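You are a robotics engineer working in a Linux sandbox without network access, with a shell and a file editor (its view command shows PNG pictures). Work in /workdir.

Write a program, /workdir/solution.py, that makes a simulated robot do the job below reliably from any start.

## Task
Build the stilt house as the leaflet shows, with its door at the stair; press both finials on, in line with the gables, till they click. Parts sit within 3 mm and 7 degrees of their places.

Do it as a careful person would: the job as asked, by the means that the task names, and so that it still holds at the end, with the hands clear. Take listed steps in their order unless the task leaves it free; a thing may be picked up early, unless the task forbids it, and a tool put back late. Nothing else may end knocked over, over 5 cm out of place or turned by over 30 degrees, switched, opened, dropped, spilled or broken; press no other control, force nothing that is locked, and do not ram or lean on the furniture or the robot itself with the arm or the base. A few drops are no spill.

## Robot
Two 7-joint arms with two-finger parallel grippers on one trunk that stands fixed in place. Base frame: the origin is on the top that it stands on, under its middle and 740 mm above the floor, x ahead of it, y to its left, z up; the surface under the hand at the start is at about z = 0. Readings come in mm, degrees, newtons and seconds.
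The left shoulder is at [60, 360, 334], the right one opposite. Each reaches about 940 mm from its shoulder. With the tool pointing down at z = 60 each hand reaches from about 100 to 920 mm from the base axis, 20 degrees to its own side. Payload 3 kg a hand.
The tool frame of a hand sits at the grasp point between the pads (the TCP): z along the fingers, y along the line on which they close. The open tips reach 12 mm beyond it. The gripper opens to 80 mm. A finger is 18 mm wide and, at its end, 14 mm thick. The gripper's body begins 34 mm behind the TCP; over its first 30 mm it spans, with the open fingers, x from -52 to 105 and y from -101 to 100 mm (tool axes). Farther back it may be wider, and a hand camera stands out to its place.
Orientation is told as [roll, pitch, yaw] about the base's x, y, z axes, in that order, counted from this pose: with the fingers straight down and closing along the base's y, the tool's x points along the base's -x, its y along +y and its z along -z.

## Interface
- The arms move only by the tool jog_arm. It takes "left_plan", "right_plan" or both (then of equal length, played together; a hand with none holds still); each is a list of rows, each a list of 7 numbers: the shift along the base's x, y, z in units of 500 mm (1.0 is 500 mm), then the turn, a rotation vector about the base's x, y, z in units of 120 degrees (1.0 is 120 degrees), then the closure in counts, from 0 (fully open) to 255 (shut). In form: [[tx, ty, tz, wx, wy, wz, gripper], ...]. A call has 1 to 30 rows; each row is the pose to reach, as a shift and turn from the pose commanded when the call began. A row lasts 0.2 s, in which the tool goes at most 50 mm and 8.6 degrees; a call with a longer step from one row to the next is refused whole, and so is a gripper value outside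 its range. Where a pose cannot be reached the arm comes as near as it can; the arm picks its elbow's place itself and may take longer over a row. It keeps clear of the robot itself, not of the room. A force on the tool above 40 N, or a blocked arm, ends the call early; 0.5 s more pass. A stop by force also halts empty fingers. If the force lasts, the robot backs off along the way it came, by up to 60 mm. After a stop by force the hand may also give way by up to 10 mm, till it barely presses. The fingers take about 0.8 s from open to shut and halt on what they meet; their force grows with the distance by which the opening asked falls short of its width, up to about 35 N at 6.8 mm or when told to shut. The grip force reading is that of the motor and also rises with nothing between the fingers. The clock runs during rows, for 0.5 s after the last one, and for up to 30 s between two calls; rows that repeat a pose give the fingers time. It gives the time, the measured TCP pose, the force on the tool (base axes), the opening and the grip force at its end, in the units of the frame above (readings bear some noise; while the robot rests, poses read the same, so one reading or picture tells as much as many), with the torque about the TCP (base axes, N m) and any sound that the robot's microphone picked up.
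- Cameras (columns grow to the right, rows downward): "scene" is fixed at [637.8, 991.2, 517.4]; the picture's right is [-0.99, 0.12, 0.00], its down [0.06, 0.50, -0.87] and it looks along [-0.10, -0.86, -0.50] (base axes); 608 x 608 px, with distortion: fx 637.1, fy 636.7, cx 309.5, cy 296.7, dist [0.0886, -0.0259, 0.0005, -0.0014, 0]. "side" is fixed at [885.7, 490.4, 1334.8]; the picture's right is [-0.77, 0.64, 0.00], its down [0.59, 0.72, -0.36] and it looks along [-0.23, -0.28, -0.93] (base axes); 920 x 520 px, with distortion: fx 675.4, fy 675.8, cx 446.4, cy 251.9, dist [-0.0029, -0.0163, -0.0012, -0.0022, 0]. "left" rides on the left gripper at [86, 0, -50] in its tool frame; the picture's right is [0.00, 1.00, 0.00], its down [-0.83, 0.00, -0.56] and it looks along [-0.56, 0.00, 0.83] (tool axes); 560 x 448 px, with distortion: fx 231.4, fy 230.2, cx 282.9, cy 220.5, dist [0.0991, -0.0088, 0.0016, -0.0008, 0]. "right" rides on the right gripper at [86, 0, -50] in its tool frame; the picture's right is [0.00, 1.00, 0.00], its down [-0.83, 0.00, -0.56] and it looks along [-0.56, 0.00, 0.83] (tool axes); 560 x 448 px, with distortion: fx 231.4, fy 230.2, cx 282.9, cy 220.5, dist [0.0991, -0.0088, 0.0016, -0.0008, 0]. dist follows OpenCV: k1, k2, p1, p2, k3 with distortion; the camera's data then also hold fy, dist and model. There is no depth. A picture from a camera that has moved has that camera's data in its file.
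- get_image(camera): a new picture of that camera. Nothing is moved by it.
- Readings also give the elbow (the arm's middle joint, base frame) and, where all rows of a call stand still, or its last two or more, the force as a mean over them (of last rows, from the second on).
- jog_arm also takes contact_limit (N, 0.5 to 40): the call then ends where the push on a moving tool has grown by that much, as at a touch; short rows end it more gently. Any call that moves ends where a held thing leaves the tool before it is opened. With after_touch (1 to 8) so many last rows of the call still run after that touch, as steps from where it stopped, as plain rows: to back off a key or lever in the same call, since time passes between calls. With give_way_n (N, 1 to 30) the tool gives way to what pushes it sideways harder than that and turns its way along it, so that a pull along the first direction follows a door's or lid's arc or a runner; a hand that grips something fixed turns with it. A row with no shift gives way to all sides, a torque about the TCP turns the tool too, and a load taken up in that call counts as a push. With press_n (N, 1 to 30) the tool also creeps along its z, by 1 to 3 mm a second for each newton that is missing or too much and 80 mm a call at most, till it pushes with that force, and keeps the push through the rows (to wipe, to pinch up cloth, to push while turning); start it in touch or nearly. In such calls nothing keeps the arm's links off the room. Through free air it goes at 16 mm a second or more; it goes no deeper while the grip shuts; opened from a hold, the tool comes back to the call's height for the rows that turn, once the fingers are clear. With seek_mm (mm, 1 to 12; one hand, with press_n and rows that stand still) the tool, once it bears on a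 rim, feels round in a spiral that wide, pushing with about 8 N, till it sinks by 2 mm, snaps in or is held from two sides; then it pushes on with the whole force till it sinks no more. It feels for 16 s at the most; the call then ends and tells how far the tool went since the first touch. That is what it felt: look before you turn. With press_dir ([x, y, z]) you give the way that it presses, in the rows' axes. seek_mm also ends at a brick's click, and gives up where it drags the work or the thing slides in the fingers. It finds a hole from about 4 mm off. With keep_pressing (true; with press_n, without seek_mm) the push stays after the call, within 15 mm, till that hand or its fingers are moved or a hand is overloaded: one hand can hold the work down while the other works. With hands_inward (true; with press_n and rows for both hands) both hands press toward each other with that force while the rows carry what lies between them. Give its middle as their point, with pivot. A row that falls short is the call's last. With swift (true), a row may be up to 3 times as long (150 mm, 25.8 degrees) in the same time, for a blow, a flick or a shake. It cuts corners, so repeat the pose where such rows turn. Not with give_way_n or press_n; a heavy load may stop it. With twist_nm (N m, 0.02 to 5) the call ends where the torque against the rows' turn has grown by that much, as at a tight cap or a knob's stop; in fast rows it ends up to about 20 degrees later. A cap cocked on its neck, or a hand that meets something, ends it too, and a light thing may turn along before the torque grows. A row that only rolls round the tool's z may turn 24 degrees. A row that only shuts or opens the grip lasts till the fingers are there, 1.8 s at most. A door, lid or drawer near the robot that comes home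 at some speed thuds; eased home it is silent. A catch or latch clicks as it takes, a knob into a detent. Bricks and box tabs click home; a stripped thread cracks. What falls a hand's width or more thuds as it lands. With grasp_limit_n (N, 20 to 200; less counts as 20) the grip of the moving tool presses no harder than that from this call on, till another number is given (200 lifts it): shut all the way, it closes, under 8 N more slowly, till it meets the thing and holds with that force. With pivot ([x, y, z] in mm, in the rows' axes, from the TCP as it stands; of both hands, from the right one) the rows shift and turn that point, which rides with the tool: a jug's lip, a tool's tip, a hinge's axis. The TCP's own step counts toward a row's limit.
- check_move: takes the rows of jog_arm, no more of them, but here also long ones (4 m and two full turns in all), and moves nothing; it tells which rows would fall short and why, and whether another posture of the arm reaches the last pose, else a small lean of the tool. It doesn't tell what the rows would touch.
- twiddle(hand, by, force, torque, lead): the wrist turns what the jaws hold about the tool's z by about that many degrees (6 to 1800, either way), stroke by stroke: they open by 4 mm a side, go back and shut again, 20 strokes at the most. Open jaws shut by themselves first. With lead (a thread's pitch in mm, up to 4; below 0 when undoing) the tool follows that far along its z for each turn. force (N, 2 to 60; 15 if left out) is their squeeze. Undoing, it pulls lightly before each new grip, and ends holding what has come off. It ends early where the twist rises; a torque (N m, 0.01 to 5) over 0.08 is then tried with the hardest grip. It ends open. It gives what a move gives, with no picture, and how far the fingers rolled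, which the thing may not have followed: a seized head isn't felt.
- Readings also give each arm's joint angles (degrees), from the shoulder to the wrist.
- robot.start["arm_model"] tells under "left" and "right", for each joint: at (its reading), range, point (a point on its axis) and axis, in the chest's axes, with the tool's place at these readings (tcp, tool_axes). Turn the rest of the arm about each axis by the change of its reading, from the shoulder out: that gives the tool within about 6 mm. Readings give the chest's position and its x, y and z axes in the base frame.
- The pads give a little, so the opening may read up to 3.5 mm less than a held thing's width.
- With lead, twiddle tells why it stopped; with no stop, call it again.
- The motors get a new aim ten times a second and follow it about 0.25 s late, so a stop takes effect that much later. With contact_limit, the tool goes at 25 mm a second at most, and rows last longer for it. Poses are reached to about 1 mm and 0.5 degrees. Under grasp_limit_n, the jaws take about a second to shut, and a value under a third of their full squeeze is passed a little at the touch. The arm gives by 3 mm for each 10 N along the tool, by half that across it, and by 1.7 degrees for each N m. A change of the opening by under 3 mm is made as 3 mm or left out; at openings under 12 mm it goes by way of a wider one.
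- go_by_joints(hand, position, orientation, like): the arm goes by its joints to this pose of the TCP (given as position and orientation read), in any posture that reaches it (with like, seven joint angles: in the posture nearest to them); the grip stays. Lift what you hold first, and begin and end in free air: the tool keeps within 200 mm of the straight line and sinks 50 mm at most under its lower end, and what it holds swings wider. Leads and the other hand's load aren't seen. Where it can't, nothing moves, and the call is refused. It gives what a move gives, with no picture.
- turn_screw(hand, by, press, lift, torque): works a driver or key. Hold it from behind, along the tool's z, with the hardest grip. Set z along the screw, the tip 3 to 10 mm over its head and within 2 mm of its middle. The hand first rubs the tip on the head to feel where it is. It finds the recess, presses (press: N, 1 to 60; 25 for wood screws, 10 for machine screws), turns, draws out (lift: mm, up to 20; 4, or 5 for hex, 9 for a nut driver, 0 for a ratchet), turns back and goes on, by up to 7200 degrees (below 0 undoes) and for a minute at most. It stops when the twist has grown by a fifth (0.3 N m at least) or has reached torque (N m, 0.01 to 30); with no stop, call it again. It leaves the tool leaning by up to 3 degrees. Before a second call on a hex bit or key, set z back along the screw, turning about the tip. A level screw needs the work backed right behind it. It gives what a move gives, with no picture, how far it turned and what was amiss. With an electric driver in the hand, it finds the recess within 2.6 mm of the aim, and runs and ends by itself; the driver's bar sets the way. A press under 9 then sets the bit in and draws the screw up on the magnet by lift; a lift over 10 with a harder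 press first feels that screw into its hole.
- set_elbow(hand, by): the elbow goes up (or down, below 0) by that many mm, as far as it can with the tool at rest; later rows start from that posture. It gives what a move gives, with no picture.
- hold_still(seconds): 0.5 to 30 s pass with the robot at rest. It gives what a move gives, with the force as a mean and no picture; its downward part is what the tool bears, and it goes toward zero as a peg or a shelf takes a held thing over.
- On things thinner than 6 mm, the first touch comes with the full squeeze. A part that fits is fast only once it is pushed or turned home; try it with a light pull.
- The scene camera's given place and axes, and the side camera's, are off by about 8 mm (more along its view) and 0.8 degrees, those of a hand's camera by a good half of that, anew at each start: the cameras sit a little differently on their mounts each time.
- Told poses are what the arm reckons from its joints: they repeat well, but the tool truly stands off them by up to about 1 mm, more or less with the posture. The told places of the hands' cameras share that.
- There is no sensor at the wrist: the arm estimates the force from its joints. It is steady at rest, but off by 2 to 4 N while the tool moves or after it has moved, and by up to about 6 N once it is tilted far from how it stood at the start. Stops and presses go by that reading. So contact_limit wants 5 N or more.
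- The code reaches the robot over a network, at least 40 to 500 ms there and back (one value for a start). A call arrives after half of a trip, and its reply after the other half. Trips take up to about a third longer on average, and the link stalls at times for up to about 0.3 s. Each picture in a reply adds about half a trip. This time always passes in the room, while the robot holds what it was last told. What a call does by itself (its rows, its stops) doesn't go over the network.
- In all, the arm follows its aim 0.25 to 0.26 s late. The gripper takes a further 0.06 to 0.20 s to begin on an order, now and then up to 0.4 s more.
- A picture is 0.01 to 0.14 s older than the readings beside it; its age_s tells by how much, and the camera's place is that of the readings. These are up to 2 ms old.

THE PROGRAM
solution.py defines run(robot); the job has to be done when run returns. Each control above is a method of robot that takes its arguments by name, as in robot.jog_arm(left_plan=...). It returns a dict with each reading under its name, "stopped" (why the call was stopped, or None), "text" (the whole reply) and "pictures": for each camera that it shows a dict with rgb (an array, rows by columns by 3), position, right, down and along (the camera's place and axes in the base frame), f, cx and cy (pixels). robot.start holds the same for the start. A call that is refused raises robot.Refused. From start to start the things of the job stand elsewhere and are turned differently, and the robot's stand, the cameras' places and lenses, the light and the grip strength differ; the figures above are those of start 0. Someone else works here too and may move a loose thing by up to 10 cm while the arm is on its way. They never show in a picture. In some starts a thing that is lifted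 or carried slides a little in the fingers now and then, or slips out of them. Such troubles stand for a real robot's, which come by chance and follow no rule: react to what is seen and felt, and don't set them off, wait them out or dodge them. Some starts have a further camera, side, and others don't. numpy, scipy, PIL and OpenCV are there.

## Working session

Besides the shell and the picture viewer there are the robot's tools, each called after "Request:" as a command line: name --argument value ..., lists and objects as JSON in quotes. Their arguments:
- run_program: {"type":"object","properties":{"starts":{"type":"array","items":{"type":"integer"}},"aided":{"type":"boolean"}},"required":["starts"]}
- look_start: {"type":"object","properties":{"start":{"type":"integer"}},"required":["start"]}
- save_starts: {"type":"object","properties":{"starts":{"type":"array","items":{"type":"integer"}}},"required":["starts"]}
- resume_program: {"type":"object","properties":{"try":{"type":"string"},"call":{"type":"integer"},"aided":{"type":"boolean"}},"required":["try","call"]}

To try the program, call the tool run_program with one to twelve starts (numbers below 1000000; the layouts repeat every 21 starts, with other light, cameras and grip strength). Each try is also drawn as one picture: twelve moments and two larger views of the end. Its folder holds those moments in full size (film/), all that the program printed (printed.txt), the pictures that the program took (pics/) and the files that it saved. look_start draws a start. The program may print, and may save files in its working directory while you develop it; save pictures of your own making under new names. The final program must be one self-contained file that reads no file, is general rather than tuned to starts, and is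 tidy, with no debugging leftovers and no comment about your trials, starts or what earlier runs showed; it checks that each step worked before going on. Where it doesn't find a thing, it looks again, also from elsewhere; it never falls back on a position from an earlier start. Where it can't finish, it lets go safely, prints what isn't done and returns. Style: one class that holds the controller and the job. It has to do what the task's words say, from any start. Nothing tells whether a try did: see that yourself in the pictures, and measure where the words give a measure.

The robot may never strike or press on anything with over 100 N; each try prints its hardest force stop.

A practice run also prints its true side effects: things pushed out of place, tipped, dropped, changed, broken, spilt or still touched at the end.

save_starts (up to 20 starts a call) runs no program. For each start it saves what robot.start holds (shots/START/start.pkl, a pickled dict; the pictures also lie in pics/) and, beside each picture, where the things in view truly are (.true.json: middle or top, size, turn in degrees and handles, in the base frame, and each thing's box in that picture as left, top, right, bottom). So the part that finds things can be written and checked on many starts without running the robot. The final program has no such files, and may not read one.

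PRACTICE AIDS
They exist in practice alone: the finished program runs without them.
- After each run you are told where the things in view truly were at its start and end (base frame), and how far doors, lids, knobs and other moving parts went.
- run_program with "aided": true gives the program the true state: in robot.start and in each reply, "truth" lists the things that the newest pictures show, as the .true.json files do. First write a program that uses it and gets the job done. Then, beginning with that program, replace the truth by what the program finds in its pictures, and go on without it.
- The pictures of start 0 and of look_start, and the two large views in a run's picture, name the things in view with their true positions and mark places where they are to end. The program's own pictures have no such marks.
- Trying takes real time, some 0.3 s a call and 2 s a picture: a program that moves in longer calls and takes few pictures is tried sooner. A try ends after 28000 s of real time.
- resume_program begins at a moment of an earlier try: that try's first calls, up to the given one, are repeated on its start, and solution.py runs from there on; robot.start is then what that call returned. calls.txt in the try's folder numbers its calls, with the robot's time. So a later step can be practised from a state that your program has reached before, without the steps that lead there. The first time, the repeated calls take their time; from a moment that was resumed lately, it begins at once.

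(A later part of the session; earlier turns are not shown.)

Request:
run_program --starts '[0]'

```text
start 0: the program ran to its end; ended at 424 s after 231 calls; force stops 0; side effects: none; picture: runs/010_start0/film.png
truly, at the start (base frame, mm): garden board middle [557.0, 97.0, 9.0], turned -162.0 degrees; stilt middle [592.0, -245.0, 42.0], turned 90.0 degrees; stilt middle [544.0, -245.0, 42.0], turned 90.0 degrees; stilt middle [496.0, -245.0, 42.0], turned 90.0 degrees; stilt middle [448.0, -245.0, 42.0], turned 90.0 degrees; house floor middle [618.0, 347.0, 18.0], turned 59.0 degrees; window wall middle [558.0, -110.0, 37.0], turned 90.0 degrees; door wall middle [613.0, -110.0, 37.0], turned 90.0 degrees; gable middle [503.0, -110.0, 58.0], turned 90.0 degrees; gable middle [448.0, -110.0, 58.0], turned 90.0 degrees; tiled stair middle [703.0, 481.0, 29.0], turned 53.0 degrees; model jar middle [622.0, 570.0, 17.0], turned -62.0 degrees; house roof middle [447.0, 314.0, 45.0], turned 90.0 degrees; crossed finial middle [426.0, 436.0, 8.0], turned -115.0 degrees; crossed finial middle [316.0, 353.0, 8.0], turned 172.0 degrees; leaflet middle [224.0, 53.0, 133.0], turned 102.0 degrees
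truly, at the end (base frame, mm): garden board middle [557.0, 97.0, 9.0], turned -162.0 degrees; stilt middle [612.0, 69.0, 42.0], turned 108.0 degrees; stilt middle [529.0, 41.0, 42.0], turned 108.0 degrees; stilt middle [599.0, 109.0, 42.0], turned 18.0 degrees; stilt middle [515.0, 81.0, 42.0], turned -162.0 degrees; house floor middle [564.0, 75.0, 84.0], turned 19.0 degrees; window wall middle [576.0, 41.0, 95.0], turned 19.0 degrees; door wall middle [553.0, 109.0, 95.0], turned 19.0 degrees; gable middle [620.0, 94.0, 116.0], turned -71.0 degrees; gable middle [508.0, 56.0, 116.0], turned -72.0 degrees; tiled stair middle [703.0, 481.0, 29.0], turned 53.0 degrees; model jar middle [622.0, 570.0, 17.0], turned -62.0 degrees; house roof middle [447.0, 314.0, 45.0], turned 90.0 degrees; crossed finial middle [426.0, 436.0, 8.0], turned -115.0 degrees; crossed finial middle [316.0, 353.0, 8.0], turned 172.0 degrees
5  0.5] [-0.2  0.1 -0.1]
== stilt 3 @call 95 t=186
 plan right c0 lean 0/0 open 32/28
 confirm m0.79 [-0.3  1.2 -0. ] [-0.  -0.   0.5]
 picked w11.8
 [107] load m0.61 [-0.1  0.4  0.6] [-0.1 -1.  -0.2] base [-0.8 -0.8 -0.3] [ 0.  -0.1  0. ]
 [110] load m0.48 [1.1 0.1 0.2] [-0.   1.1 -0.3] base [0.1 0.2 0.2] [ 0. -0. -0.]
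 lower 0.2 F [1.3 0.3 4. ] off [0.  0.1 0.2]
 [117] seat False m0.22 [ 0.2 -0.3 -0.1] [-0.   0.  -0.4]
== floor 4 @call 117 t=224
 plan left c0 lean 0/0 open 26/22
 confirm m0.84 [-0.7  0.1  0.1] [-0.1  0.  -0. ]
 picked w5.9
 [129] load m0.79 [-0.1  0.  -0. ] [ 0.1 -0.1 -0. ] base [-1.8  0.7 -0.9] [ 0. -0.  0.]
 [132] load m0.76 [0.1 0.1 0.1] [-0.1  0.1  0. ] base [-0.1  0.   0.1] [-0.   0.1  0. ]
 lower 0.3 F [-1.3  1.4  1.3] off [-0.3 -0.   0.3]
 [139] seat True m0.80 [-0.1  0.1  0.1] [-0.  -0.   0.3]
== window wall 5 @call 139 t=262
 plan right c14 lean 10/10 open 25/21
 confirm m0.41 [-0.  -1.1  0.3] [ 0.  -0.  -0.1]
 picked w5.2
 [151] load m0.80 [-0.7 -0.   0.5] [0.2 0.1 0.2] base [ 0.8 -0.2  0.6] [ 0.  -0.1 -0. ]
 [154] load m0.84 [-0.1 -0.   0.2] [-0.1  0.1 -0. ] base [0.2 0.2 0.3] [ 0.1 -0.   0. ]
 lower 0.1 F [ 1.3  1.3 -1.9] off [0.5 0.4 0.1]
 [161] seat True m0.77 [ 0.4 -0.3  0.7] [ 0.  -0.2 -0.1]
== door wall 6 @call 161 t=298
 plan right c14 lean 0/0 open 25/21
 confirm m0.38 [-0.3 -0.9  0.4] [ 0. -0.  0.]
 picked w5.2
 [173] load m0.77 [-0.4  0.4 -0.2] [ 0. -0.  0.] base [0.4 0.1 0.3] [-0.1 -0.1  0. ]
 [176] load m0.78 [-0.3  0.3  0.1] [-0.3 -0.1 -0.1] base [ 0.1  0.1 -0.1] [-0.1 -0.  -0. ]
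 lower 0.1 F [0.6 0.6 0.7] off [-0.4  0.2  0.1]
 [183] seat True m0.74 [ 0.6 -0.3  0.9] [ 0.1 -0.1  0.1]
== gable 7 @call 183 t=334
 plan right c0 lean 0/0 open 25/21
 confirm m0.37 [-0.1 -0.2  0.1] [-0.  0. -0.]
 picked w5.2
 [196] load m0.81 [-0.3 -0.  -1.4] [ 0.1 -0.  -0.7] base [ 0.9 -0.1 -0.2] [-0.   0.1  0. ]
 [199] load m0.84 [-0.5  0.2  0.5] [-0.1 -0.  -0.1] base [ 0.   0.1 -0. ] [-0.   0.1  0. ]
 lower 0.0 F [2.1 1.  1.5] off [-0.1 -0.   0. ]
 [206] seat True m0.83 [ 0.4 -0.8  0.4] [-0.4  0.2 -0.1]
== gable 8 @call 206 t=373
 plan right c0 lean 0/0 open 25/21
 confirm m0.40 [-0.1  0.2  0.2] [-0. -0.  0.]
 picked w5.2
 [219] load m0.82 [-0.4  0.7 -1.3] [ 0.3  0.1 -0.1] base [-0.3  0.5  0. ] [ 0. -0.  0.]
 [222] load m0.76 [ 0.  -0.1  0.3] [ 0.1 -0.3 -0.1] base [-0.1  0.3  0.1] [ 0. -0.  0.]
 lower 0.2 F [1.5 1.6 3.2] off [0.1 0.3 0.2]
 [229] seat True m0.66 [-0.1 -0.2  0.2] [-0.2 -0.  -0.3]
END clock 424 cpu 44 real 543 calls 231
```

View /workdir/runs/010_start0/film.png

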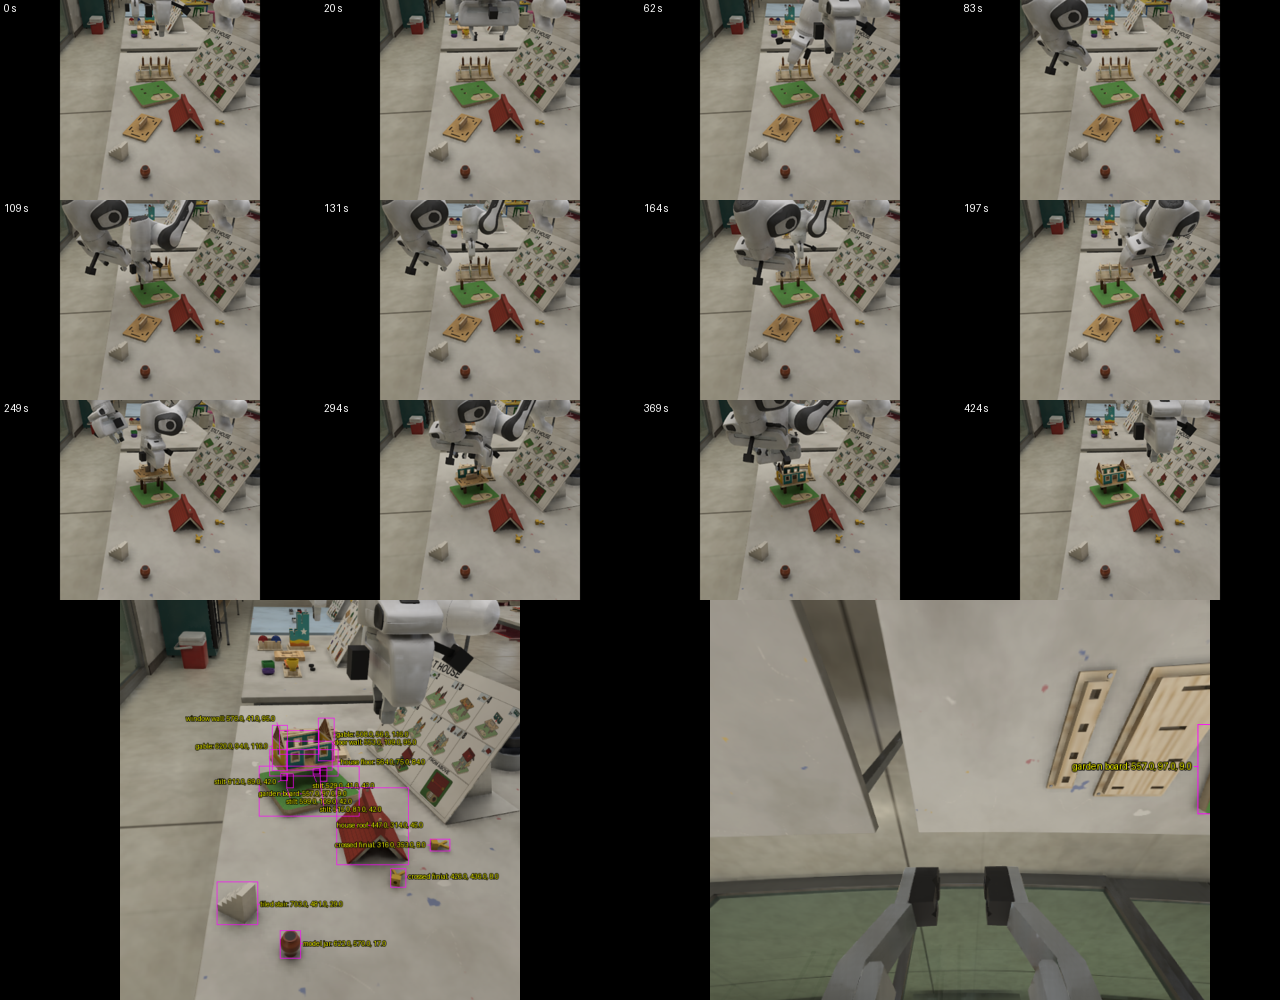

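```bash
cd /workdir; head -45 runs/010_start0/printed.txt; ls runs/010_start0
```

```text
board 0.44 [554  96   8]; leafle 0.40 [227  52 132]; roof 0.87 [447 314  44]; floor 0.87 [618 347  17]; window 0.48 [ 559 -110   37]; door w 0.39 [ 613 -110   37]; gable 0.65 [ 504 -111   58]; gable 0.58 [ 448 -110   58]; stilt 0.45 [ 545 -245   42]; stilt 0.36 [ 593 -245   41]; stilt 0.44 [ 497 -246   42]; stilt 0.41 [ 450 -246   41]; jar 0.66 [622 570  16]; finial 0.69 [426 435   8]; finial 0.66 [316 352   8]; stair 0.79 [702 481  28]; 
eyes [1.3 0.9 5.5] [-0.3  0.1 -0.6] [ 1.4 -0.5  0.3] [-0.2 -0.1  0.5]
== stilt 0 @call 30 t=75
 plan right c0 lean 0/0 open 32/28
 confirm m0.71 [-0.2  0.8 -0. ] [-0.  -0.   0.2]
 picked w11.8
 [42] load m0.44 [ 0.   0.3 -1.3] [ 0.3 -0.1 -0.1] base [ 0.5 -0.   0.4] [-0.1 -0.  -0. ]
 [45] load m0.25 [ 0.9  0.2 -0.2] [-0.   0.5  0.1] base [-0.2  0.3  0.1] [-0. -0. -0.]
 lower 0.3 F [ 0.5 -0.2  1.6] off [0.2 0.4 0.3]
 [52] seat False m0.11 [-0.3 -0.2 -0.2] [ 0.1 -0.  -0.1]
== stilt 1 @call 52 t=116
 plan right c0 lean 0/0 open 32/28
 confirm m0.73 [-0.1  1.  -0.1] [-0.   0.   0.9]
 picked w11.8
 [63] load m0.19 [0.1 0.  0.3] [-0.1  2.4  0.1] base [ 0.1  0.1 -0. ] [ 0. -0.  0.]
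 [66] load m0.18 [0.7 0.1 0.2] [-0.   1.8  0.1] base [-0.3  0.1  0.1] [-0.  0.  0.]
 lower -1.2 F [ 0.6 -0.1  0.2] off [ 0.6 -0.1 -1.2]
 [73] seat False m0.13 [0.4 0.  0.2] [ 0.1 -0.3 -0.4]
== stilt 2 @call 73 t=150
 plan right c0 lean 0/0 open 32/28
 confirm m0.78 [ 0.1  1.1 -0.1] [-0.  -0.   0.5]
 picked w11.8
 [85] load m0.54 [-0.3 -0.1 -1. ] [ 0.1 -0.6 -0.2] base [1.3 0.2 0.2] [-0.   0.  -0.1]
 [88] load m0.32 [ 0.4 -0.  -0.1] [-0.   0.4 -0. ] base [ 0.1 -0.1  0.2] [-0.  0.  0.]
 lower -0.5 F [0.4 1.  0.5] off [ 0.2 -0.3 -0.5]
 [95] seat False m0.11 [-0.1 -0.5  0.5] [-0.2  0.1 -0.1]
== stilt 3 @call 95 t=186
 plan right c0 lean 0/0 open 32/28
 confirm m0.79 [-0.3  1.2 -0. ] [-0.  -0.   0.5]
 picked w11.8
 [107] load m0.61 [-0.1  0.4  0.6] [-0.1 -1.  -0.2] base [-0.8 -0.8 -0.3] [ 0.  -0.1  0. ]
 [110] load m0.48 [1.1 0.1 0.2] [-0.   1.1 -0.3] base [0.1 0.2 0.2] [ 0. -0. -0.]
 lower 0.2 F [1.3 0.3 4. ] off [0.  0.1 0.2]
 [117] seat False m0.22 [ 0.2 -0.3 -0.1] [-0.   0.  -0.4]
== floor 4 @call 117 t=224
 plan left c0 lean 0/0 open 26/22
 confirm m0.84 [-0.7  0.1  0.1] [-0.1  0.  -0. ]
 picked w5.9
 [129] load m0.79 [-0.1  0.  -0. ] [ 0.1 -0.1 -0. ] base [-1.8  0.7 -0.9] [ 0. -0.  0.]
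 [132] load m0.76 [0.1 0.1 0.1] [-0.1  0.1  0. ] base [-0.1  0.   0.1] [-0.   0.1  0. ]
 lower 0.3 F [-1.3  1.4  1.3] off [-0.3 -0.   0.3]
 [139] seat True m0.80 [-0.1  0.1  0.1] [-0.  -0.   0.3]
== window wall 5 @call 139 t=262
 plan right c14 lean 10/10 open 25/21
 confirm m0.41 [-0.  -1.1  0.3] [ 0.  -0.  -0.1]
calls.txt
cp_117.pkl
cp_139.pkl
cp_161.pkl
cp_183.pkl
cp_206.pkl
cp_30.pkl
cp_52.pkl
cp_73.pkl
cp_95.pkl
film
film.png
pics
printed.txt
replay.pkl
solution.py
```

```bash
cd /workdir; cat dev/off.py | head -80; cat dev/mos.py
```

```text
"""offline harness"""
import sys,glob,pickle,time,numpy as np,cv2
sys.path.insert(0,'/workdir/dev')
from mos import mosaic
from types import SimpleNamespace as NS
from numpy.linalg import inv,norm
np.set_printoptions(precision=2,suppress=True,linewidth=200)
def build():
    src=''.join(open(f).read() for f in sorted(glob.glob('/workdir/src/p*.py')))
    open('/tmp/sol_off.py','w').write(src)
    g={'__name__':'sol'}; exec(compile(src,'/tmp/sol_off.py','exec'),g); return g['StiltHouseBuilder']
B=build()
KIND={'garden board':'board','house floor':'floor','tiled stair':'stair','model jar':'jar','house roof':'roof','crossed finial':'finial'}
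def true_thing(b,t):
    k=KIND.get(t['name'],t['name']); c=np.array(t['centre'],float); T=b.spun(t['yaw'])
    if k=='finial': T=T@b.pose(turn=(0,90,0))
    if k=='leaflet': T=T@b.spun(-90)
    sh=b.shapes[k]; T[:3,3]=c-T[:3,:3]@sh.middle
    if k in('board','floor','stair','jar','roof','leaflet'): T[2,3]=0
    return b.make_thing(k,T)
def setarms(b,l):
    for h,a in b.arms.items():
        for k,v in l['arms'][h].items(): setattr(a,k,v)
        a.tool=b.moved(a.told,a.bias)
def survey(f):
    d=pickle.load(open(f,'rb')); b=B(NS(start=d['start'])); V=[]; th={}
    for l in d['log']:
        setarms(b,l); v=b.make_view(b.arms[l['hand']],l['pic']); v.tag=l['tag']; V.append(v)
        for t in l['truth']: th[(t['name'],tuple(t['centre']))]=t
    return b,V,[true_thing(b,t) for t in th.values()],list(th.values())
SURV=sorted(glob.glob('/workdir/runs/00[78]*/survey.pkl'))
def draw(b,v,things,scale=1,crop=None,size=300,pad=15,dots=True):
    P=[b.visible_edges(v,t,list(things)+b.without(b.things,things))[1] for t in things]; uv=np.vstack(P+[np.zeros((0,2))])
    if crop is not None and len(crop):
        q=np.vstack([b.project(v,b.carry(inv(b.camera(v))@t.pose,t.shape.corners)) for t in crop]).clip(0,560)
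        c=(q.min(0)+q.max(0))/2; s=size/((q.max(0)-q.min(0)).max()+2*pad); M=np.array([[s,0,size/2-s*c[0]],[0,s,size/2-s*c[1]]]); sz=(size,size)
    else: M=np.array([[scale,0,0],[0,scale,0.]]); sz=(int(560*scale),int(448*scale))
    im=cv2.warpAffine(v.image,M,sz,flags=cv2.INTER_CUBIC).clip(0,255); im=(255*(im/255)**0.8).astype(np.uint8)
    if dots:
        for u in uv@M[:,:2].T+M[:,2]:
            x,y=int(round(u[0])),int(round(u[1]))
            if 0<=x<sz[0] and 0<=y<sz[1]: im[y:y+1+(M[0,0]>2),x:x+1+(M[0,0]>2)]=(0,0,255)
    return im
def cal_survey(f):
    b,V,T,raw=survey(f); e=pickle.load(open('/workdir/dev/eyes.pkl','rb'))[f]
    for h,a in b.arms.items(): a.eye=e[h]
    return b,V,T
def ortho(b,v,T,xr,yr,s=2,grid=20):
    xs=np.arange(xr[0],xr[1],1/s); ys=np.arange(yr[1],yr[0],-1/s); X,Y=np.meshgrid(xs,ys)
    uv=b.project(v,b.carry(inv(b.camera(v))@T,np.stack([X,Y,0*X],-1))).astype(np.float32)
    im=cv2.remap(v.image,uv,None,cv2.INTER_CUBIC).clip(0,255).astype(np.uint8)
    if grid:
        for x in range(int(np.ceil(xr[0]/grid)*grid),xr[1],grid):
            for y in range(int(np.ceil(yr[0]/grid)*grid),yr[1],grid):
                cv2.circle(im,(int((x-xr[0])*s),int((yr[1]-y)*s)),1 if (x%100 or y%100) else 3,(0,0,255) if x and y else (255,0,255),-1)
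    return im
def err(b,t,T):
    sym={'stilt':4,'floor':2,'roof':2,'gable':2,'window wall':2,'door wall':2,'finial':2,'jar':36}.get(t.kind,1); best=None
    for o in T:
        if o.kind==t.kind:
            for k in range(sym):
                s,r=b.difference(o.pose@b.spun(360*k/sym),t.pose); s=b.middle(t)-b.middle(o); e=(norm(s)+norm(r),s,r)
                if best is None or e[0]<best[0]: best=e
    return best[1],best[2]
import sys,glob,pickle,numpy as np,cv2
def mosaic(ims,out,cols=3,scale=1.0,labels=None):
    ims=[cv2.resize(i,None,fx=scale,fy=scale,interpolation=cv2.INTER_CUBIC if scale>1 else cv2.INTER_AREA) if scale!=1 else i.copy() for i in ims]
    h=max(i.shape[0] for i in ims); w=max(i.shape[1] for i in ims)
    rows=(len(ims)+cols-1)//cols
    W=np.zeros((h*rows,w*cols,3),np.uint8)
    for k,i in enumerate(ims):
        i=np.ascontiguousarray(i)
        if labels is not None: cv2.putText(i,str(labels[k]),(4,16),0,0.55,(255,0,255),2)
        W[h*(k//cols):h*(k//cols)+i.shape[0],w*(k%cols):w*(k%cols)+i.shape[1]]=i
    cv2.imwrite(out,W[...,::-1])
def load(f):
    r=pickle.load(open(f,'rb')); return list(r['pictures'].values())[0]
if __name__=='__main__':
    fs=sorted(glob.glob(sys.argv[1]+'/snap_*.pkl'))
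    idx=[int(a) for a in sys.argv[3:]]
    mosaic([load(fs[i-1])['rgb'] for i in idx],sys.argv[2],labels=idx)
```

```bash
cd /workdir; cat > dev/rp.py <<'E'
"""offline access to recorded tries"""
from off import *
def records(run):
    run=glob.glob(f'/workdir/runs/{run}*')[0] if not run.startswith('/') else run
    f=open(run+'/replay.pkl','rb'); R=[]; SN=[]
    while True:
        try: r=pickle.load(f)
        except Exception: break
        (SN if r[0]=='snap' else R).append(r)
    return run,R,SN
def decode(rep):
    rep=dict(rep); rep['pictures']={k:dict(p,rgb=cv2.imdecode(p['rgb'],1)) for k,p in rep['pictures'].items()}; return rep
def from_state(st,start):
    b=B(NS(start=start))
    b.things=[NS(**dict(t,shape=b.shapes[t['kind']])) for t in st['things']]; b.board=([t for t in b.things if t.kind=='board']+[None])[0]
    for h,a in b.arms.items():
        vars(a).update(st['arms'][h])
        if isinstance(a.load,int): a.load=b.things[a.load]
    return b
def views_between(b,R,lo,hi):
    V={}
    for n in range(lo,hi+1):
        name,kw,rep=R[n]
        if name=='get_image': V[n]=b.make_view(b.arms[kw['camera']],decode(rep)['pictures'][kw['camera']])
        elif 'left_position' in rep: b.note_readings(rep)
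    return V
def snap(R,sn):
    """sn: a snap record -> builder, views, subject things"""
    _,tag,st=sn; b=from_state(st,st.get('start') or START(R)); V=[]
    for d in st['views']:
        pic=decode(R[d['call']][2])['pictures'][d['arm']]
        V.append(NS(**dict(d,arm=b.arms[d['arm']],maps=None,image=cv2.GaussianBlur(pic['rgb'].astype(np.float32),(0,0),0.5))))
    return b,V,[b.things[i] if isinstance(i,int) else NS(**dict(i,shape=b.shapes[i['kind']])) for i in st['subjects']]
def START(R):
    return R[0][2] if 'arm_model' in R[0][2] else pickle.load(open('/workdir/shots/0/start.pkl','rb'))
E
cat > /tmp/a.py <<'E'
import sys; sys.path.insert(0,'/workdir/dev')
from rp import *
run,R,_=records('010')
ims=[]
for lo,hi,calls in ((52,73,(62,63,65,66,72,73)),(73,95,(84,85,87,88,94,95))):
    st=pickle.load(open(f'{run}/cp_{hi}.pkl','rb')); b=from_state(st,st['start']); V=views_between(b,R,lo,hi)
    t=[t for t in b.things if t.seat==(1 if lo==52 else 2)]
    for c in calls: ims.append(draw(b,V[c],t,crop=t,size=300,pad=25,dots=c>hi-2))
mosaic(ims,'/workdir/v/a.png',cols=6)
E
python /tmp/a.py
```

```text
(no output)
```

View /workdir/v/a.png

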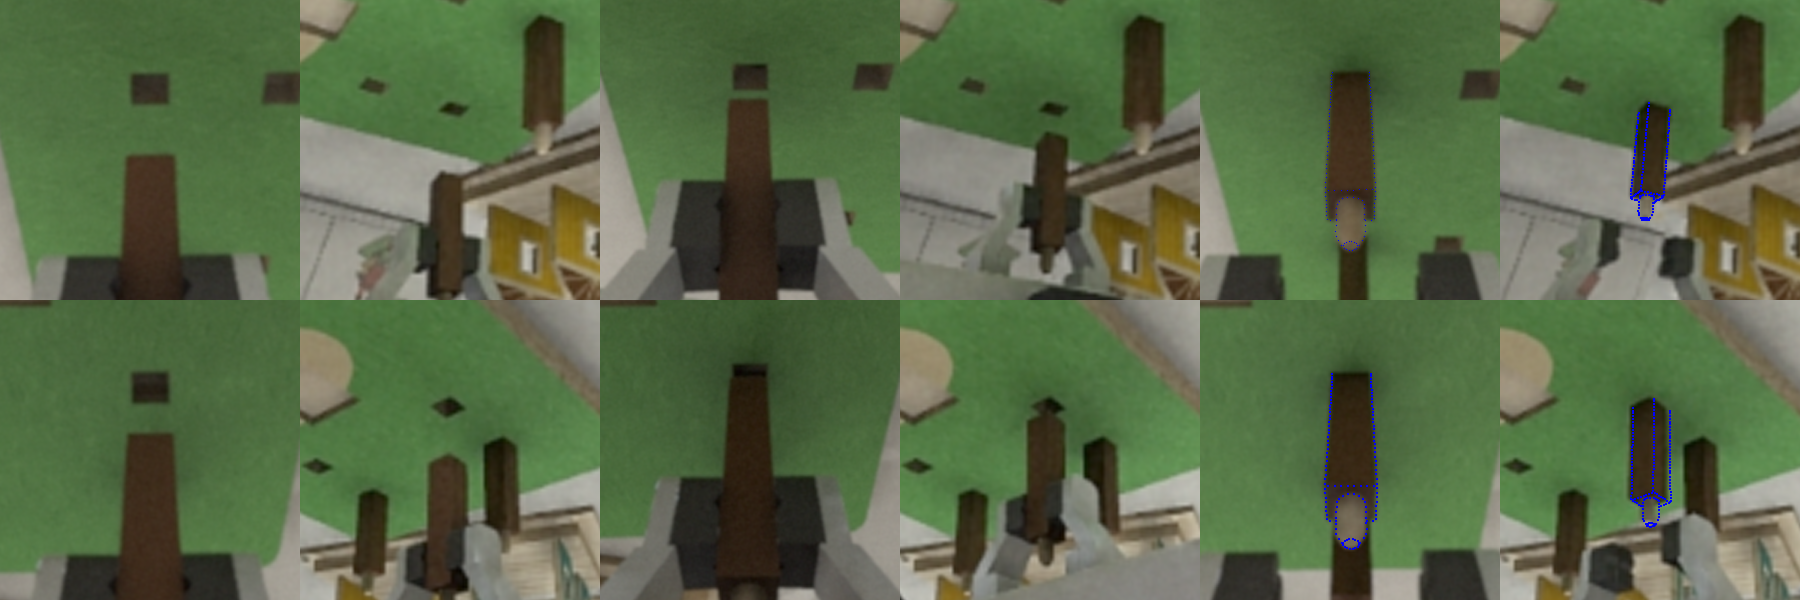

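```bash
cd /workdir; python - <<'E'
s=open('dev/harness.py').read()
s=s.replace("""def checkpoint(s, tag):
    st = dict(things=[dict(vars(t), shape=None, seat=t.seat.number if t.seat else None) for t in s.things],
              arms={h: {k: getattr(a, k) for k in ('eye', 'sightings', 'bias', 'white', 'closure')} for h, a in s.arms.items()}, start={k: v for k, v in s.start0.items() if k != 'pictures'})
    pickle.dump(st, open(f'cp_{tag}.pkl', 'wb'))
""","""def plain(t): return dict(vars(t), shape=None, seat=getattr(t.seat, 'number', t.seat))
def index(s, t): return ([i for i, x in enumerate(s.things) if x is t] + [t and plain(t)])[0]
def state(s, full=False):
    arms = {h: dict(vars(a), view=None, load=index(s, a.load), sightings=a.sightings[:10] if full else []) for h, a in s.arms.items()}
    return dict(things=[plain(t) for t in s.things], arms=arms, start={k: v for k, v in s.start0.items() if k != 'pictures'} if full else None)
def checkpoint(s, tag): pickle.dump(state(s, True), open(f'cp_{tag}.pkl', 'wb'))
def snapshot(s, tag, views, subjects):
    if not isinstance(s.robot, Rec): return
    st = state(s); st['views'] = [dict(vars(v), arm=v.arm.name, image=None, maps=None, tints=None, relief=None) for v in views]; st['subjects'] = [index(s, t) for t in subjects]; st['call'] = s.robot.n
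    pickle.dump(('snap', tag, st), s.robot.f)
def _look(s, r, c, *a): r.call = s.robot.n
wrap('look', _look)
def caller():
    f = sys._getframe()
    while f.f_code.co_name in ('caller', '<lambda>', 'g', '<genexpr>', '<listcomp>'): f = f.f_back
    return f.f_code.co_name
wrap('merit', lambda s, r, c, t, views: caller() != 'find' and snapshot(s, caller(), views, [t]))
wrap('fit', before=lambda s, views, groups, *a, **k: caller() != 'find' and snapshot(s, 'pre ' + caller(), views, groups[0][0] if groups else []))
""")
s=s.replace("""    s.note_readings(robot.hold_still""","""    for a in s.arms.values(): a.load = s.things[a.load] if isinstance(a.load, int) else None
    s.note_readings(robot.hold_still""")
s=s.replace("""    print(f'END""","""    checkpoint(s, robot.n)
    print(f'END""")
open('dev/harness.py','w').write(s)
E
dev/build.sh dev "LIMIT=5\nRESUME='/workdir/runs/010_start0/cp_206.pkl'"; sed -n 200,210p runs/010_start0/calls.txt | cut -c1-150
```

```text
200 366.3 s jog_arm
201 368.6 s jog_arm
202 370.0 s jog_arm
203 371.6 s jog_arm
204 373.4 s jog_arm
205 373.8 s get_image
206 374.4 s get_image
207 376.6 s jog_arm
208 381.6 s jog_arm
209 382.7 s jog_arm
210 383.1 s get_image
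```

Request:
resume_program --try "010_start0" --call 206

```text
start 0: the program ran to its end; ended at 584 s after 118 calls; force stops 0; side effects: none; picture: runs/011_start0/film.png
truly, at the start (base frame, mm): garden board middle [557.0, 97.0, 9.0], turned -162.0 degrees; stilt middle [592.0, -245.0, 42.0], turned 90.0 degrees; stilt middle [544.0, -245.0, 42.0], turned 90.0 degrees; stilt middle [496.0, -245.0, 42.0], turned 90.0 degrees; stilt middle [448.0, -245.0, 42.0], turned 90.0 degrees; house floor middle [618.0, 347.0, 18.0], turned 59.0 degrees; window wall middle [558.0, -110.0, 37.0], turned 90.0 degrees; door wall middle [613.0, -110.0, 37.0], turned 90.0 degrees; gable middle [503.0, -110.0, 58.0], turned 90.0 degrees; gable middle [448.0, -110.0, 58.0], turned 90.0 degrees; tiled stair middle [703.0, 481.0, 29.0], turned 53.0 degrees; model jar middle [622.0, 570.0, 17.0], turned -62.0 degrees; house roof middle [447.0, 314.0, 45.0], turned 90.0 degrees; crossed finial middle [426.0, 436.0, 8.0], turned -115.0 degrees; crossed finial middle [316.0, 353.0, 8.0], turned 172.0 degrees; leaflet middle [224.0, 53.0, 133.0], turned 102.0 degrees
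truly, at the end (base frame, mm): garden board middle [557.0, 97.0, 9.0], turned -162.0 degrees; stilt middle [612.0, 69.0, 41.0], turned 108.0 degrees; stilt middle [529.0, 41.0, 42.0], turned 108.0 degrees; stilt middle [599.0, 109.0, 42.0], turned 18.0 degrees; stilt middle [516.0, 81.0, 42.0], turned -162.0 degrees; house floor middle [564.0, 75.0, 84.0], turned 19.0 degrees; window wall middle [576.0, 41.0, 95.0], turned 19.0 degrees; door wall middle [553.0, 109.0, 95.0], turned 19.0 degrees; gable middle [621.0, 94.0, 116.0], turned -71.0 degrees; gable middle [508.0, 56.0, 116.0], turned -71.0 degrees; tiled stair middle [540.0, 147.0, 42.0], turned -162.0 degrees; model jar middle [493.0, 140.0, 30.0], turned -108.0 degrees; house roof middle [564.0, 75.0, 151.0], turned 19.0 degrees; crossed finial middle [619.0, 93.0, 207.0], turned 18.0 degrees; crossed finial middle [316.0, 353.0, 8.0], turned 172.0 degrees
== gable 8 @call 3 t=376
 plan right c0 lean 0/0 open 25/21
 confirm m0.40 [-0.1  0.2  0.2] [-0. -0.  0.]
 picked w5.2
 [16] load m0.84 [-0.6  0.6 -1.1] [ 0.1 -0.2 -0. ] base [-0.3  0.4 -0.1] [ 0. -0. -0.]
 [19] load m0.77 [0.2 0.1 0.1] [ 0.1 -0.2 -0.2] base [0.2 0.4 0.3] [ 0. -0.  0.]
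 lower 0.1 F [-1.8  1.4  0.7] off [ 0.8 -0.4  0.1]
 [26] seat True m0.68 [-0.1 -0.1  0.2] [-0.1 -0.1 -0.2]
== jar 9 @call 26 t=416
 plan left c5 lean 20/20 open 49/45
 confirm m0.61 [0.9 0.4 0. ] [-0. -0. -0.]
 picked w27.4
 [39] load m0.47 [ 0.5  0.5 -0.7] [ 0.3 -0.4 -0. ] base [-2.1  0.1 -0.3] [ 0.2 -0.2  0.1]
 [42] load m0.35 [ 0.8  0.  -0.6] [-0.1  0.3  0. ] base [0.2 0.3 0.1] [ 0.1 -0.1  0. ]
 lower -0.5 F [-0.3  0.5 -1.3] off [-0.4  0.2 -0.5]
 [49] seat True m0.64 [ 0.1  0.7 -0.7] [ 0.8  0.2 -0. ]
== stair 10 @call 49 t=461
 plan left c10 lean 20/20 open 52/42
 confirm m0.68 [ 0.3 -0.1  0.3] [-0.  -0.  -0.2]
 picked w31.4
 [61] load m0.37 [1.  0.2 0.7] [0.1 0.3 0.1] base [-0.8 -0.7  0.2] [ 0.  -0.   0.1]
 [64] load m0.17 [-0.1  0.3  0.1] [-0.1 -0.   0. ] base [ 0.4  0.1 -0.5] [-0.   0.  -0.1]
 lower -0.6 F [ 0.1  1.  -1.2] off [-0.3  0.4 -0.6]
 [71] seat True m0.65 [-0.1 -0.2 -0.1] [-0.3  0.3  0. ]
== roof 11 @call 71 t=499
 plan left c0 lean 0/0 open 36/32
 confirm m0.85 [-0.3  0.3  0.3] [ 0.  -0.1 -0.1]
 picked w15.9
 [83] load m0.60 [0.1 0.7 0.1] [-0.3  0.1 -0.3] base [-0.   0.2 -0.4] [ 0.   0.  -0.3]
 [86] load m0.75 [0.1 0.2 0.3] [ 0.4 -0.1  0. ] base [-0.1  0.7 -0.1] [-0.   0.   0.1]
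 lower 0.2 F [0.  0.1 0.8] off [ 0.2 -0.2  0.2]
 [93] seat True m0.83 [-0.1  0.3  0. ] [-0.1  0.  -0.1]
== finial 12 @call 93 t=534
 plan left c12 lean 40/50 open 36/32
 confirm m0.76 [0.7 0.3 0.3] [-0.   0.   0.4]
 picked w15.5
 [105] load m0.17 [-2.2 -0.2 -0.6] [-0.   0.1  0. ] base [-0.4 -0.   0.2] [ 0.2  0.  -0.1]
 [108] load m0.27 [1.3 0.6 0.6] [ 0.  -1.7  0. ] base [0.5 0.3 0.3] [ 0. -0.  0.]
 lower 2.0 F [-0.2  2.3  4.1] off [ 0.6 -0.5  2. ]
 [115] seat True m0.65 [ 0.9 -0.2  0.6] [-0.1 -0.  -0.3]
END clock 583 cpu 16 real 243 calls 118
```

View /workdir/runs/011_start0/film.png

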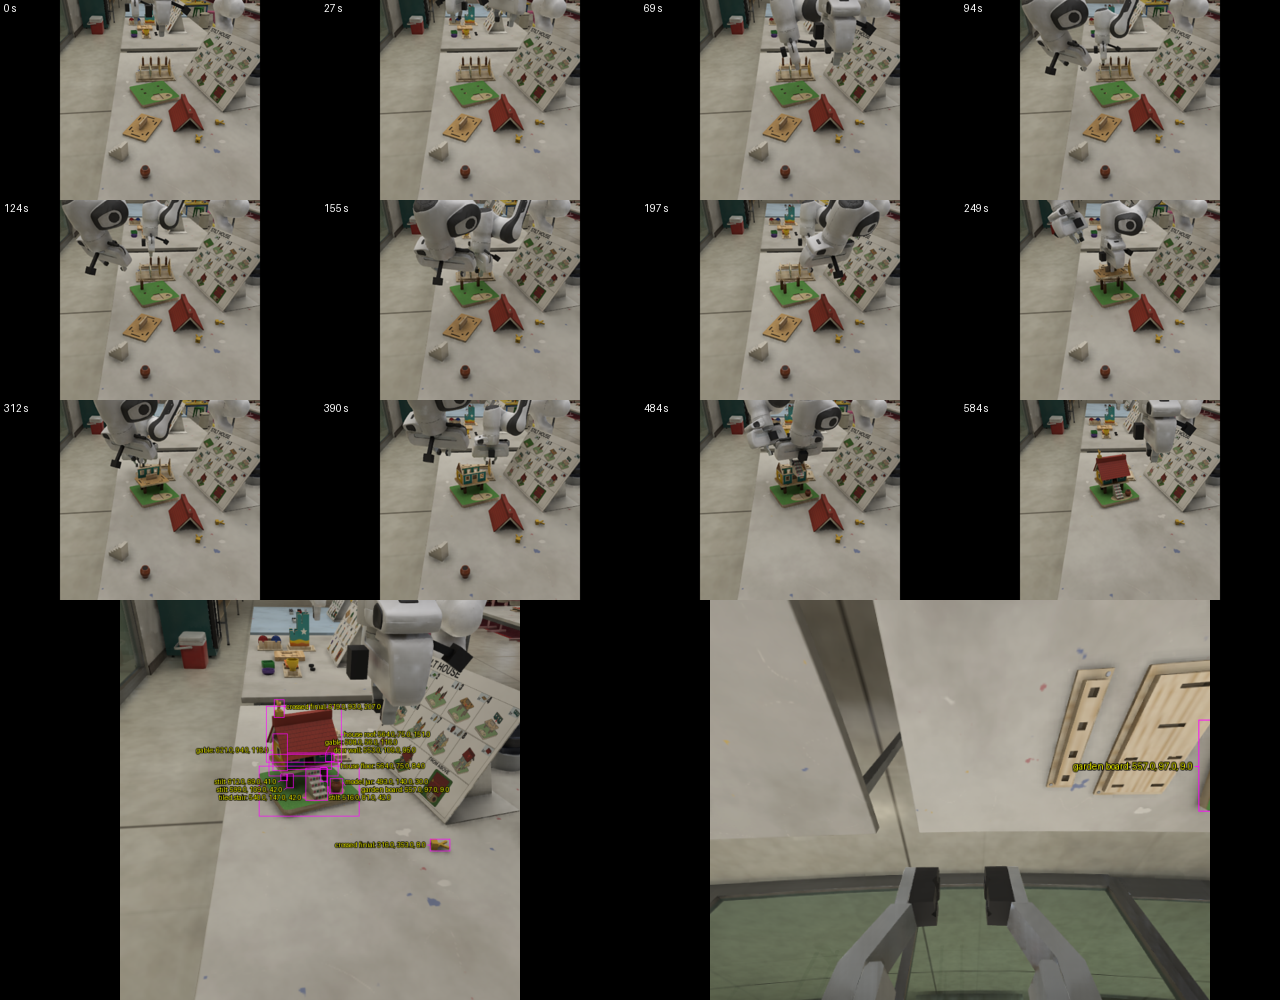

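```bash
cd /workdir; cat > dev/sn.py <<'E'
"""sn.py run call [call..]: draws the snapshots at these calls"""
from rp import *
def show(run,calls,out='/workdir/v/a.png',size=300,pad=25,cols=6,pre=False,raw=True):
    run,R,SN=records(run); ims=[]; L=[]
    for sn in SN:
        if sn[2]['call'] in calls and (pre or not sn[1].startswith('pre')):
            b,V,T=snap(R,sn)
            for v in V:
                for d in ((0,1) if raw else (1,)): ims.append(draw(b,v,T,crop=T,size=size,pad=pad,dots=d)); L.append(f'{sn[2]["call"]} {sn[1][:9]}')
    mosaic(ims,out,cols=cols,labels=L)
if __name__=='__main__': show(sys.argv[1],[int(a) for a in sys.argv[2:]],cols=4)
E
cd dev; python sn.py 011 64 105 108 115; python - <<'E'
from rp import *
run,R,SN=records('011')
for n in range(106,114):
    if R[n][0]=='jog_arm': print(n,R[n][2]['text'].replace('\n',' | ')[:330])
E
```

```text
106 clock: 564.1 | left_position: [627.6, 96.1, 219.2] | left_orientation: [-0.2, -49.9, -160.8] | left_wrist_force: [1.2, 2.6, -1.1] | left_torque: [-0.39, 0.18, 0.25] | left_gripper_width: 15.2 | left_grip_force: 35.2 | left_joint angles: [16.0, 49.8, -1.0, 62.1, 28.0, 110.4, -146.2] | left_elbow: [343.1, 280.0, 475.1] | right_pos
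109 clock: 567.2 | left_position: [627.0, 97.0, 216.0] | left_orientation: [0.0, -48.5, -160.9] | left_wrist_force: [-0.1, 2.9, 0.6] | left_torque: [-0.35, -0.07, 0.36] | left_gripper_width: 15.2 | left_grip_force: 34.6 | left_joint angles: [16.5, 48.4, -1.3, 64.5, 27.4, 108.2, -146.9] | left_elbow: [340.2, 278.8, 481.9] | right_pos
110 clock: 569.6 | left_position: [627.9, 95.9, 208.5] | left_orientation: [0.1, -48.6, -161.5] | left_wrist_force: [-0.2, 2.3, 4.1] | left_torque: [-0.41, 0.0, 0.26] | left_gripper_width: 15.2 | left_grip_force: 35.0 | left_joint angles: [16.4, 49.4, -1.1, 63.8, 27.1, 108.1, -147.4] | left_elbow: [342.0, 278.0, 477.0] | right_posit
111 clock: 571.4 | left_position: [628.0, 96.0, 208.7] | left_orientation: [0.0, -48.6, -161.4] | left_wrist_force: [0.0, 3.4, 0.3] | left_mean force: [-0.03, 3.25, 0.62] | left_torque: [-0.48, -0.04, 0.3] | left_gripper_width: 32.2 | left_grip_force: 0.0 | left_joint angles: [16.4, 49.5, -1.1, 63.8, 27.0, 108.1, -147.3] | left_elbo
112 clock: 573.0 | left_position: [627.3, 96.2, 217.7] | left_orientation: [0.0, -48.6, -161.4] | left_wrist_force: [-0.3, 2.8, 0.6] | left_torque: [-0.43, -0.15, 0.09] | left_gripper_width: 32.2 | left_grip_force: 0.1 | left_joint angles: [16.3, 48.8, -0.9, 63.7, 27.0, 108.8, -146.9] | left_elbow: [340.9, 279.0, 480.0] | right_posi
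113 clock: 574.4 | left_position: [627.0, 96.3, 256.0] | left_orientation: [-0.1, -48.5, -161.4] | left_wrist_force: [0.0, 3.5, 0.0] | left_torque: [-0.45, 0.01, 0.12] | left_gripper_width: 32.2 | left_grip_force: 0.0 | left_joint angles: [15.7, 46.9, -0.2, 61.4, 27.1, 112.4, -144.9] | left_elbow: [337.0, 283.0, 489.9] | right_posit
```

View /workdir/v/a.png

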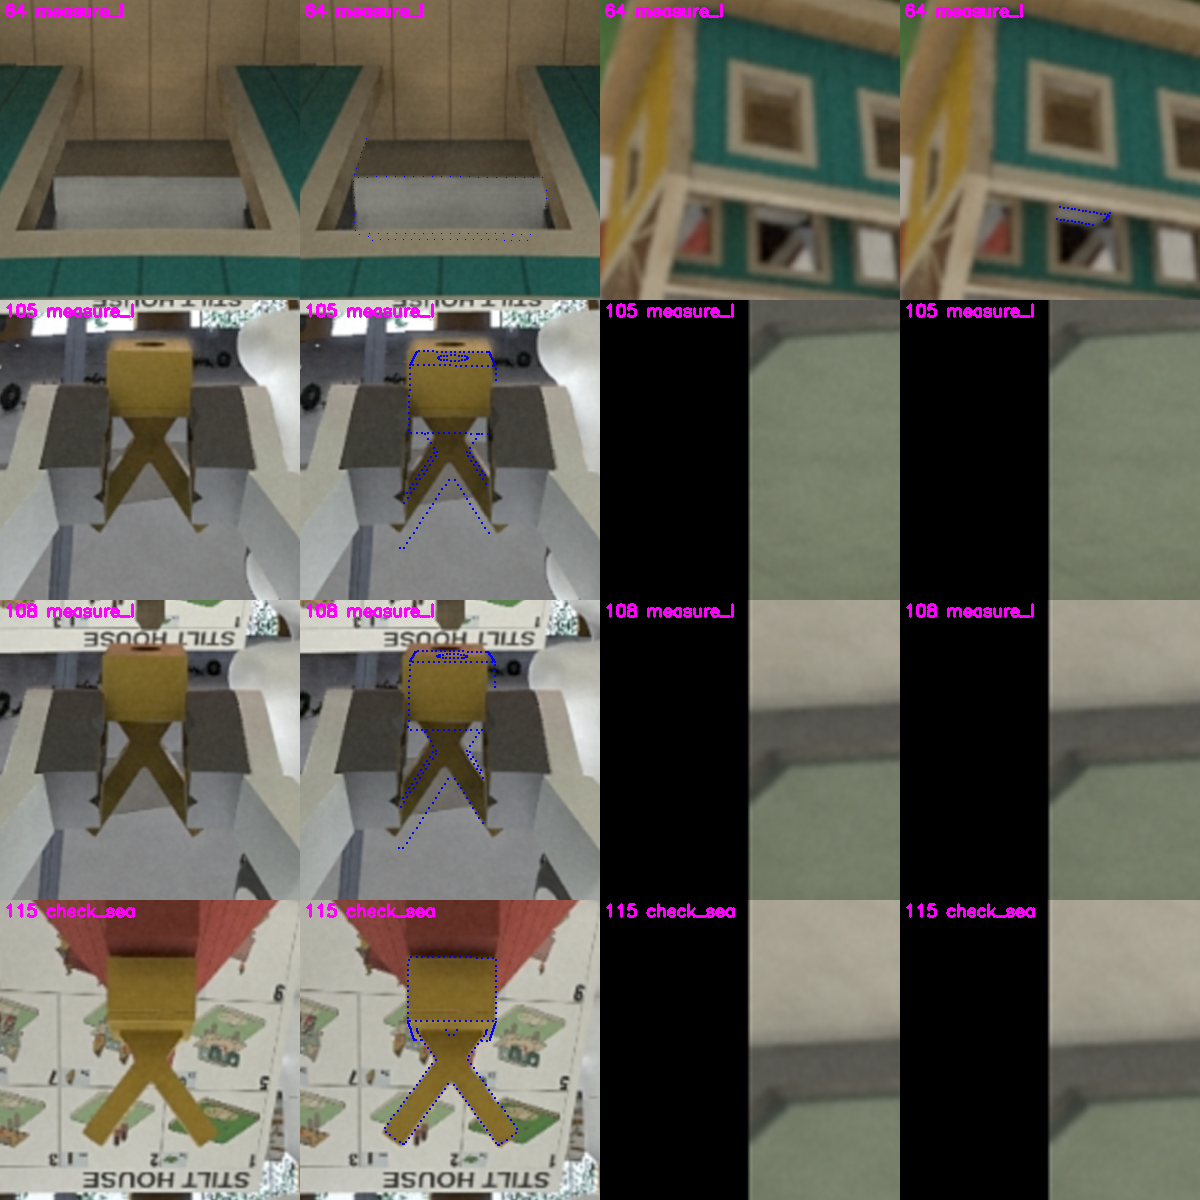

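```bash
cd /workdir; tail -3 runs/011_start0/calls.txt; ls runs/011_start0; cat > /tmp/e1.py <<'E'
RESUME='/workdir/runs/011_start0/cp_118.pkl'
def MAIN(s):
    s.seats()
    f=[t for t in s.of_kind('finial') if t.seat][0]; roof=s.of_kind('roof')[0]
    arm=s.arms['left']
    grip=s.pose((0,0,15))@s.spun(90)@s.TOOL_DOWN
    tools=[f.pose@tw@grip for tw in f.shape.twins]
    tool=min(tools,key=lambda t:abs(s.twist(s.TOOL_DOWN,t)))
    st=s.stance(arm,tool); top=s.stance(arm,s.raised(tool,50))
    s.post_watcher(f,[st,top])
    s.set_opening(arm,32); s.travel(arm,top.tool)
    v=s.both_views(arm); p=f.pose; s.fit(v,[([f],s.spread(1.5,(2,2,3)))]); print(s.merit(f,v),dd(s,p,f.pose),dd(s,roof.pose,f.pose))
    tool=s.moved(tool,f.pose[:3,3]-p[:3,3])
    s.glide(arm,tool,10); s.set_opening(arm,0); print(arm.opening,arm.force)
    t0=arm.tool
    for k in range(1,16):
        rep=s.robot.jog_arm(left_plan=s.rows(arm,[s.raised(t0,-k)]*3)) if 0 else s.robot.jog_arm(left_plan=[[0,0,-1/500,0,0,0,255]]*2)
        s.note_readings(rep); print(k,(arm.tool-t0)[:3,3],arm.force,arm.opening,[l for l in rep['text'].split('\n') if not l.startswith(('left_','right_','chest','clock'))],[k for k in rep if 'sound' in k])
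        s.look(s.arms['right'])
        if arm.force[2]>33 or 'click' in rep['text']: break
    s.glide(arm,s.raised(arm.tool,0.2)); s.set_opening(arm,32); s.glide(arm,top.tool,10)
    v=s.both_views(arm); p=f.pose; s.fit(v,[([f],s.spread(1.5,(2,2,3)))]); print(s.merit(f,v),dd(s,p,f.pose),dd(s,roof.pose,f.pose))
E
dev/build.sh dev "$(cat /tmp/e1.py | sed 's/\\/\\\\/g')"; tail -5 solution.py | cut -c1-250
```

```text
322 580.9 s jog_arm
323 582.2 s jog_arm
324 583.4 s jog_arm
calls.txt
cp_118.pkl
cp_26.pkl
cp_3.pkl
cp_49.pkl
cp_71.pkl
cp_93.pkl
film
film.png
pics
printed.txt
replay.pkl
solution.py
        s.note_readings(rep); print(k,(arm.tool-t0)[:3,3],arm.force,arm.opening,[l for l in rep['text'].split('\n') if not l.startswith(('left_','right_','chest','clock'))],[k for k in rep if 'sound' in k])
        s.look(s.arms['right'])
        if arm.force[2]>33 or 'click' in rep['text']: break
    s.glide(arm,s.raised(arm.tool,0.2)); s.set_opening(arm,32); s.glide(arm,top.tool,10)
    v=s.both_views(arm); p=f.pose; s.fit(v,[([f],s.spread(1.5,(2,2,3)))]); print(s.merit(f,v),dd(s,p,f.pose),dd(s,roof.pose,f.pose))
```

Request:
resume_program --try "011_start0" --call 324

```text
start 0: the program ran to its end; ended at 622 s after 27 calls; force stops 0; side effects: none; picture: runs/012_start0/film.png
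truly, at the start (base frame, mm): garden board middle [557.0, 97.0, 9.0], turned -162.0 degrees; stilt middle [592.0, -245.0, 42.0], turned 90.0 degrees; stilt middle [544.0, -245.0, 42.0], turned 90.0 degrees; stilt middle [496.0, -245.0, 42.0], turned 90.0 degrees; stilt middle [448.0, -245.0, 42.0], turned 90.0 degrees; house floor middle [618.0, 347.0, 18.0], turned 59.0 degrees; window wall middle [558.0, -110.0, 37.0], turned 90.0 degrees; door wall middle [613.0, -110.0, 37.0], turned 90.0 degrees; gable middle [503.0, -110.0, 58.0], turned 90.0 degrees; gable middle [448.0, -110.0, 58.0], turned 90.0 degrees; tiled stair middle [703.0, 481.0, 29.0], turned 53.0 degrees; model jar middle [622.0, 570.0, 17.0], turned -62.0 degrees; house roof middle [447.0, 314.0, 45.0], turned 90.0 degrees; crossed finial middle [426.0, 436.0, 8.0], turned -115.0 degrees; crossed finial middle [316.0, 353.0, 8.0], turned 172.0 degrees; leaflet middle [224.0, 53.0, 133.0], turned 102.0 degrees
truly, at the end (base frame, mm): garden board middle [557.0, 96.0, 9.0], turned -162.0 degrees; stilt middle [613.0, 68.0, 41.0], turned 108.0 degrees; stilt middle [529.0, 41.0, 42.0], turned 108.0 degrees; stilt middle [599.0, 108.0, 42.0], turned 18.0 degrees; stilt middle [516.0, 81.0, 42.0], turned -162.0 degrees; house floor middle [564.0, 74.0, 84.0], turned 18.0 degrees; door wall middle [553.0, 108.0, 95.0], turned 18.0 degrees; gable middle [621.0, 93.0, 116.0], turned -72.0 degrees; gable middle [508.0, 56.0, 116.0], turned -72.0 degrees; tiled stair middle [540.0, 147.0, 42.0], turned -162.0 degrees; model jar middle [493.0, 140.0, 30.0], turned -108.0 degrees; house roof middle [564.0, 74.0, 151.0], turned 18.0 degrees; crossed finial middle [571.0, 76.0, 196.0], turned -146.0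 degrees; crossed finial middle [316.0, 353.0, 8.0], turned 172.0 degrees; leaflet middle [224.0, 53.0, 133.0], turned 102.0 degrees
0.05121468112530705 [ 0.5 -0.3 -0.9] [ 0.6  0.5 -0.7] [53.7 17.8 81.6] [ 0.6  0.6 -0.9]
0.0 [-1.   1.9 25. ]
1 [ 0.7  0.1 -0.1] [ 0.1  2.9 25.2] 0.0 ["left joints allow a turn about the tool's z of: [160.0, -120.0]"] []
2 [ 1.2  0.1 -0.2] [-0.4  2.5 26.6] 0.0 ["left joints allow a turn about the tool's z of: [160.0, -120.0]"] []
3 [ 1.   0.2 -0.2] [-0.1  2.5 28.6] 0.0 ["left joints allow a turn about the tool's z of: [160.0, -120.0]"] []
4 [ 1.   0.2 -0.2] [-0.1  2.6 30.7] 0.0 ["left joints allow a turn about the tool's z of: [160.0, -120.0]"] []
5 [ 1.6  0.3 -0.4] [-0.1  2.6 32.4] 0.0 ["left joints allow a turn about the tool's z of: [160.0, -110.0]"] []
6 [ 2.2  0.6 -0.4] [ 1.1  3.2 34.1] 0.0 ["left joints allow a turn about the tool's z of: [160.0, -110.0]"] []
0.0007339967236779833 [ 0.  -0.6 -0.2] [ 0.1 -0.   1. ] [53.8 17.1 81.5] [0.7 0.5 0.1]
END clock 620 cpu 2 real 74 calls 27
```

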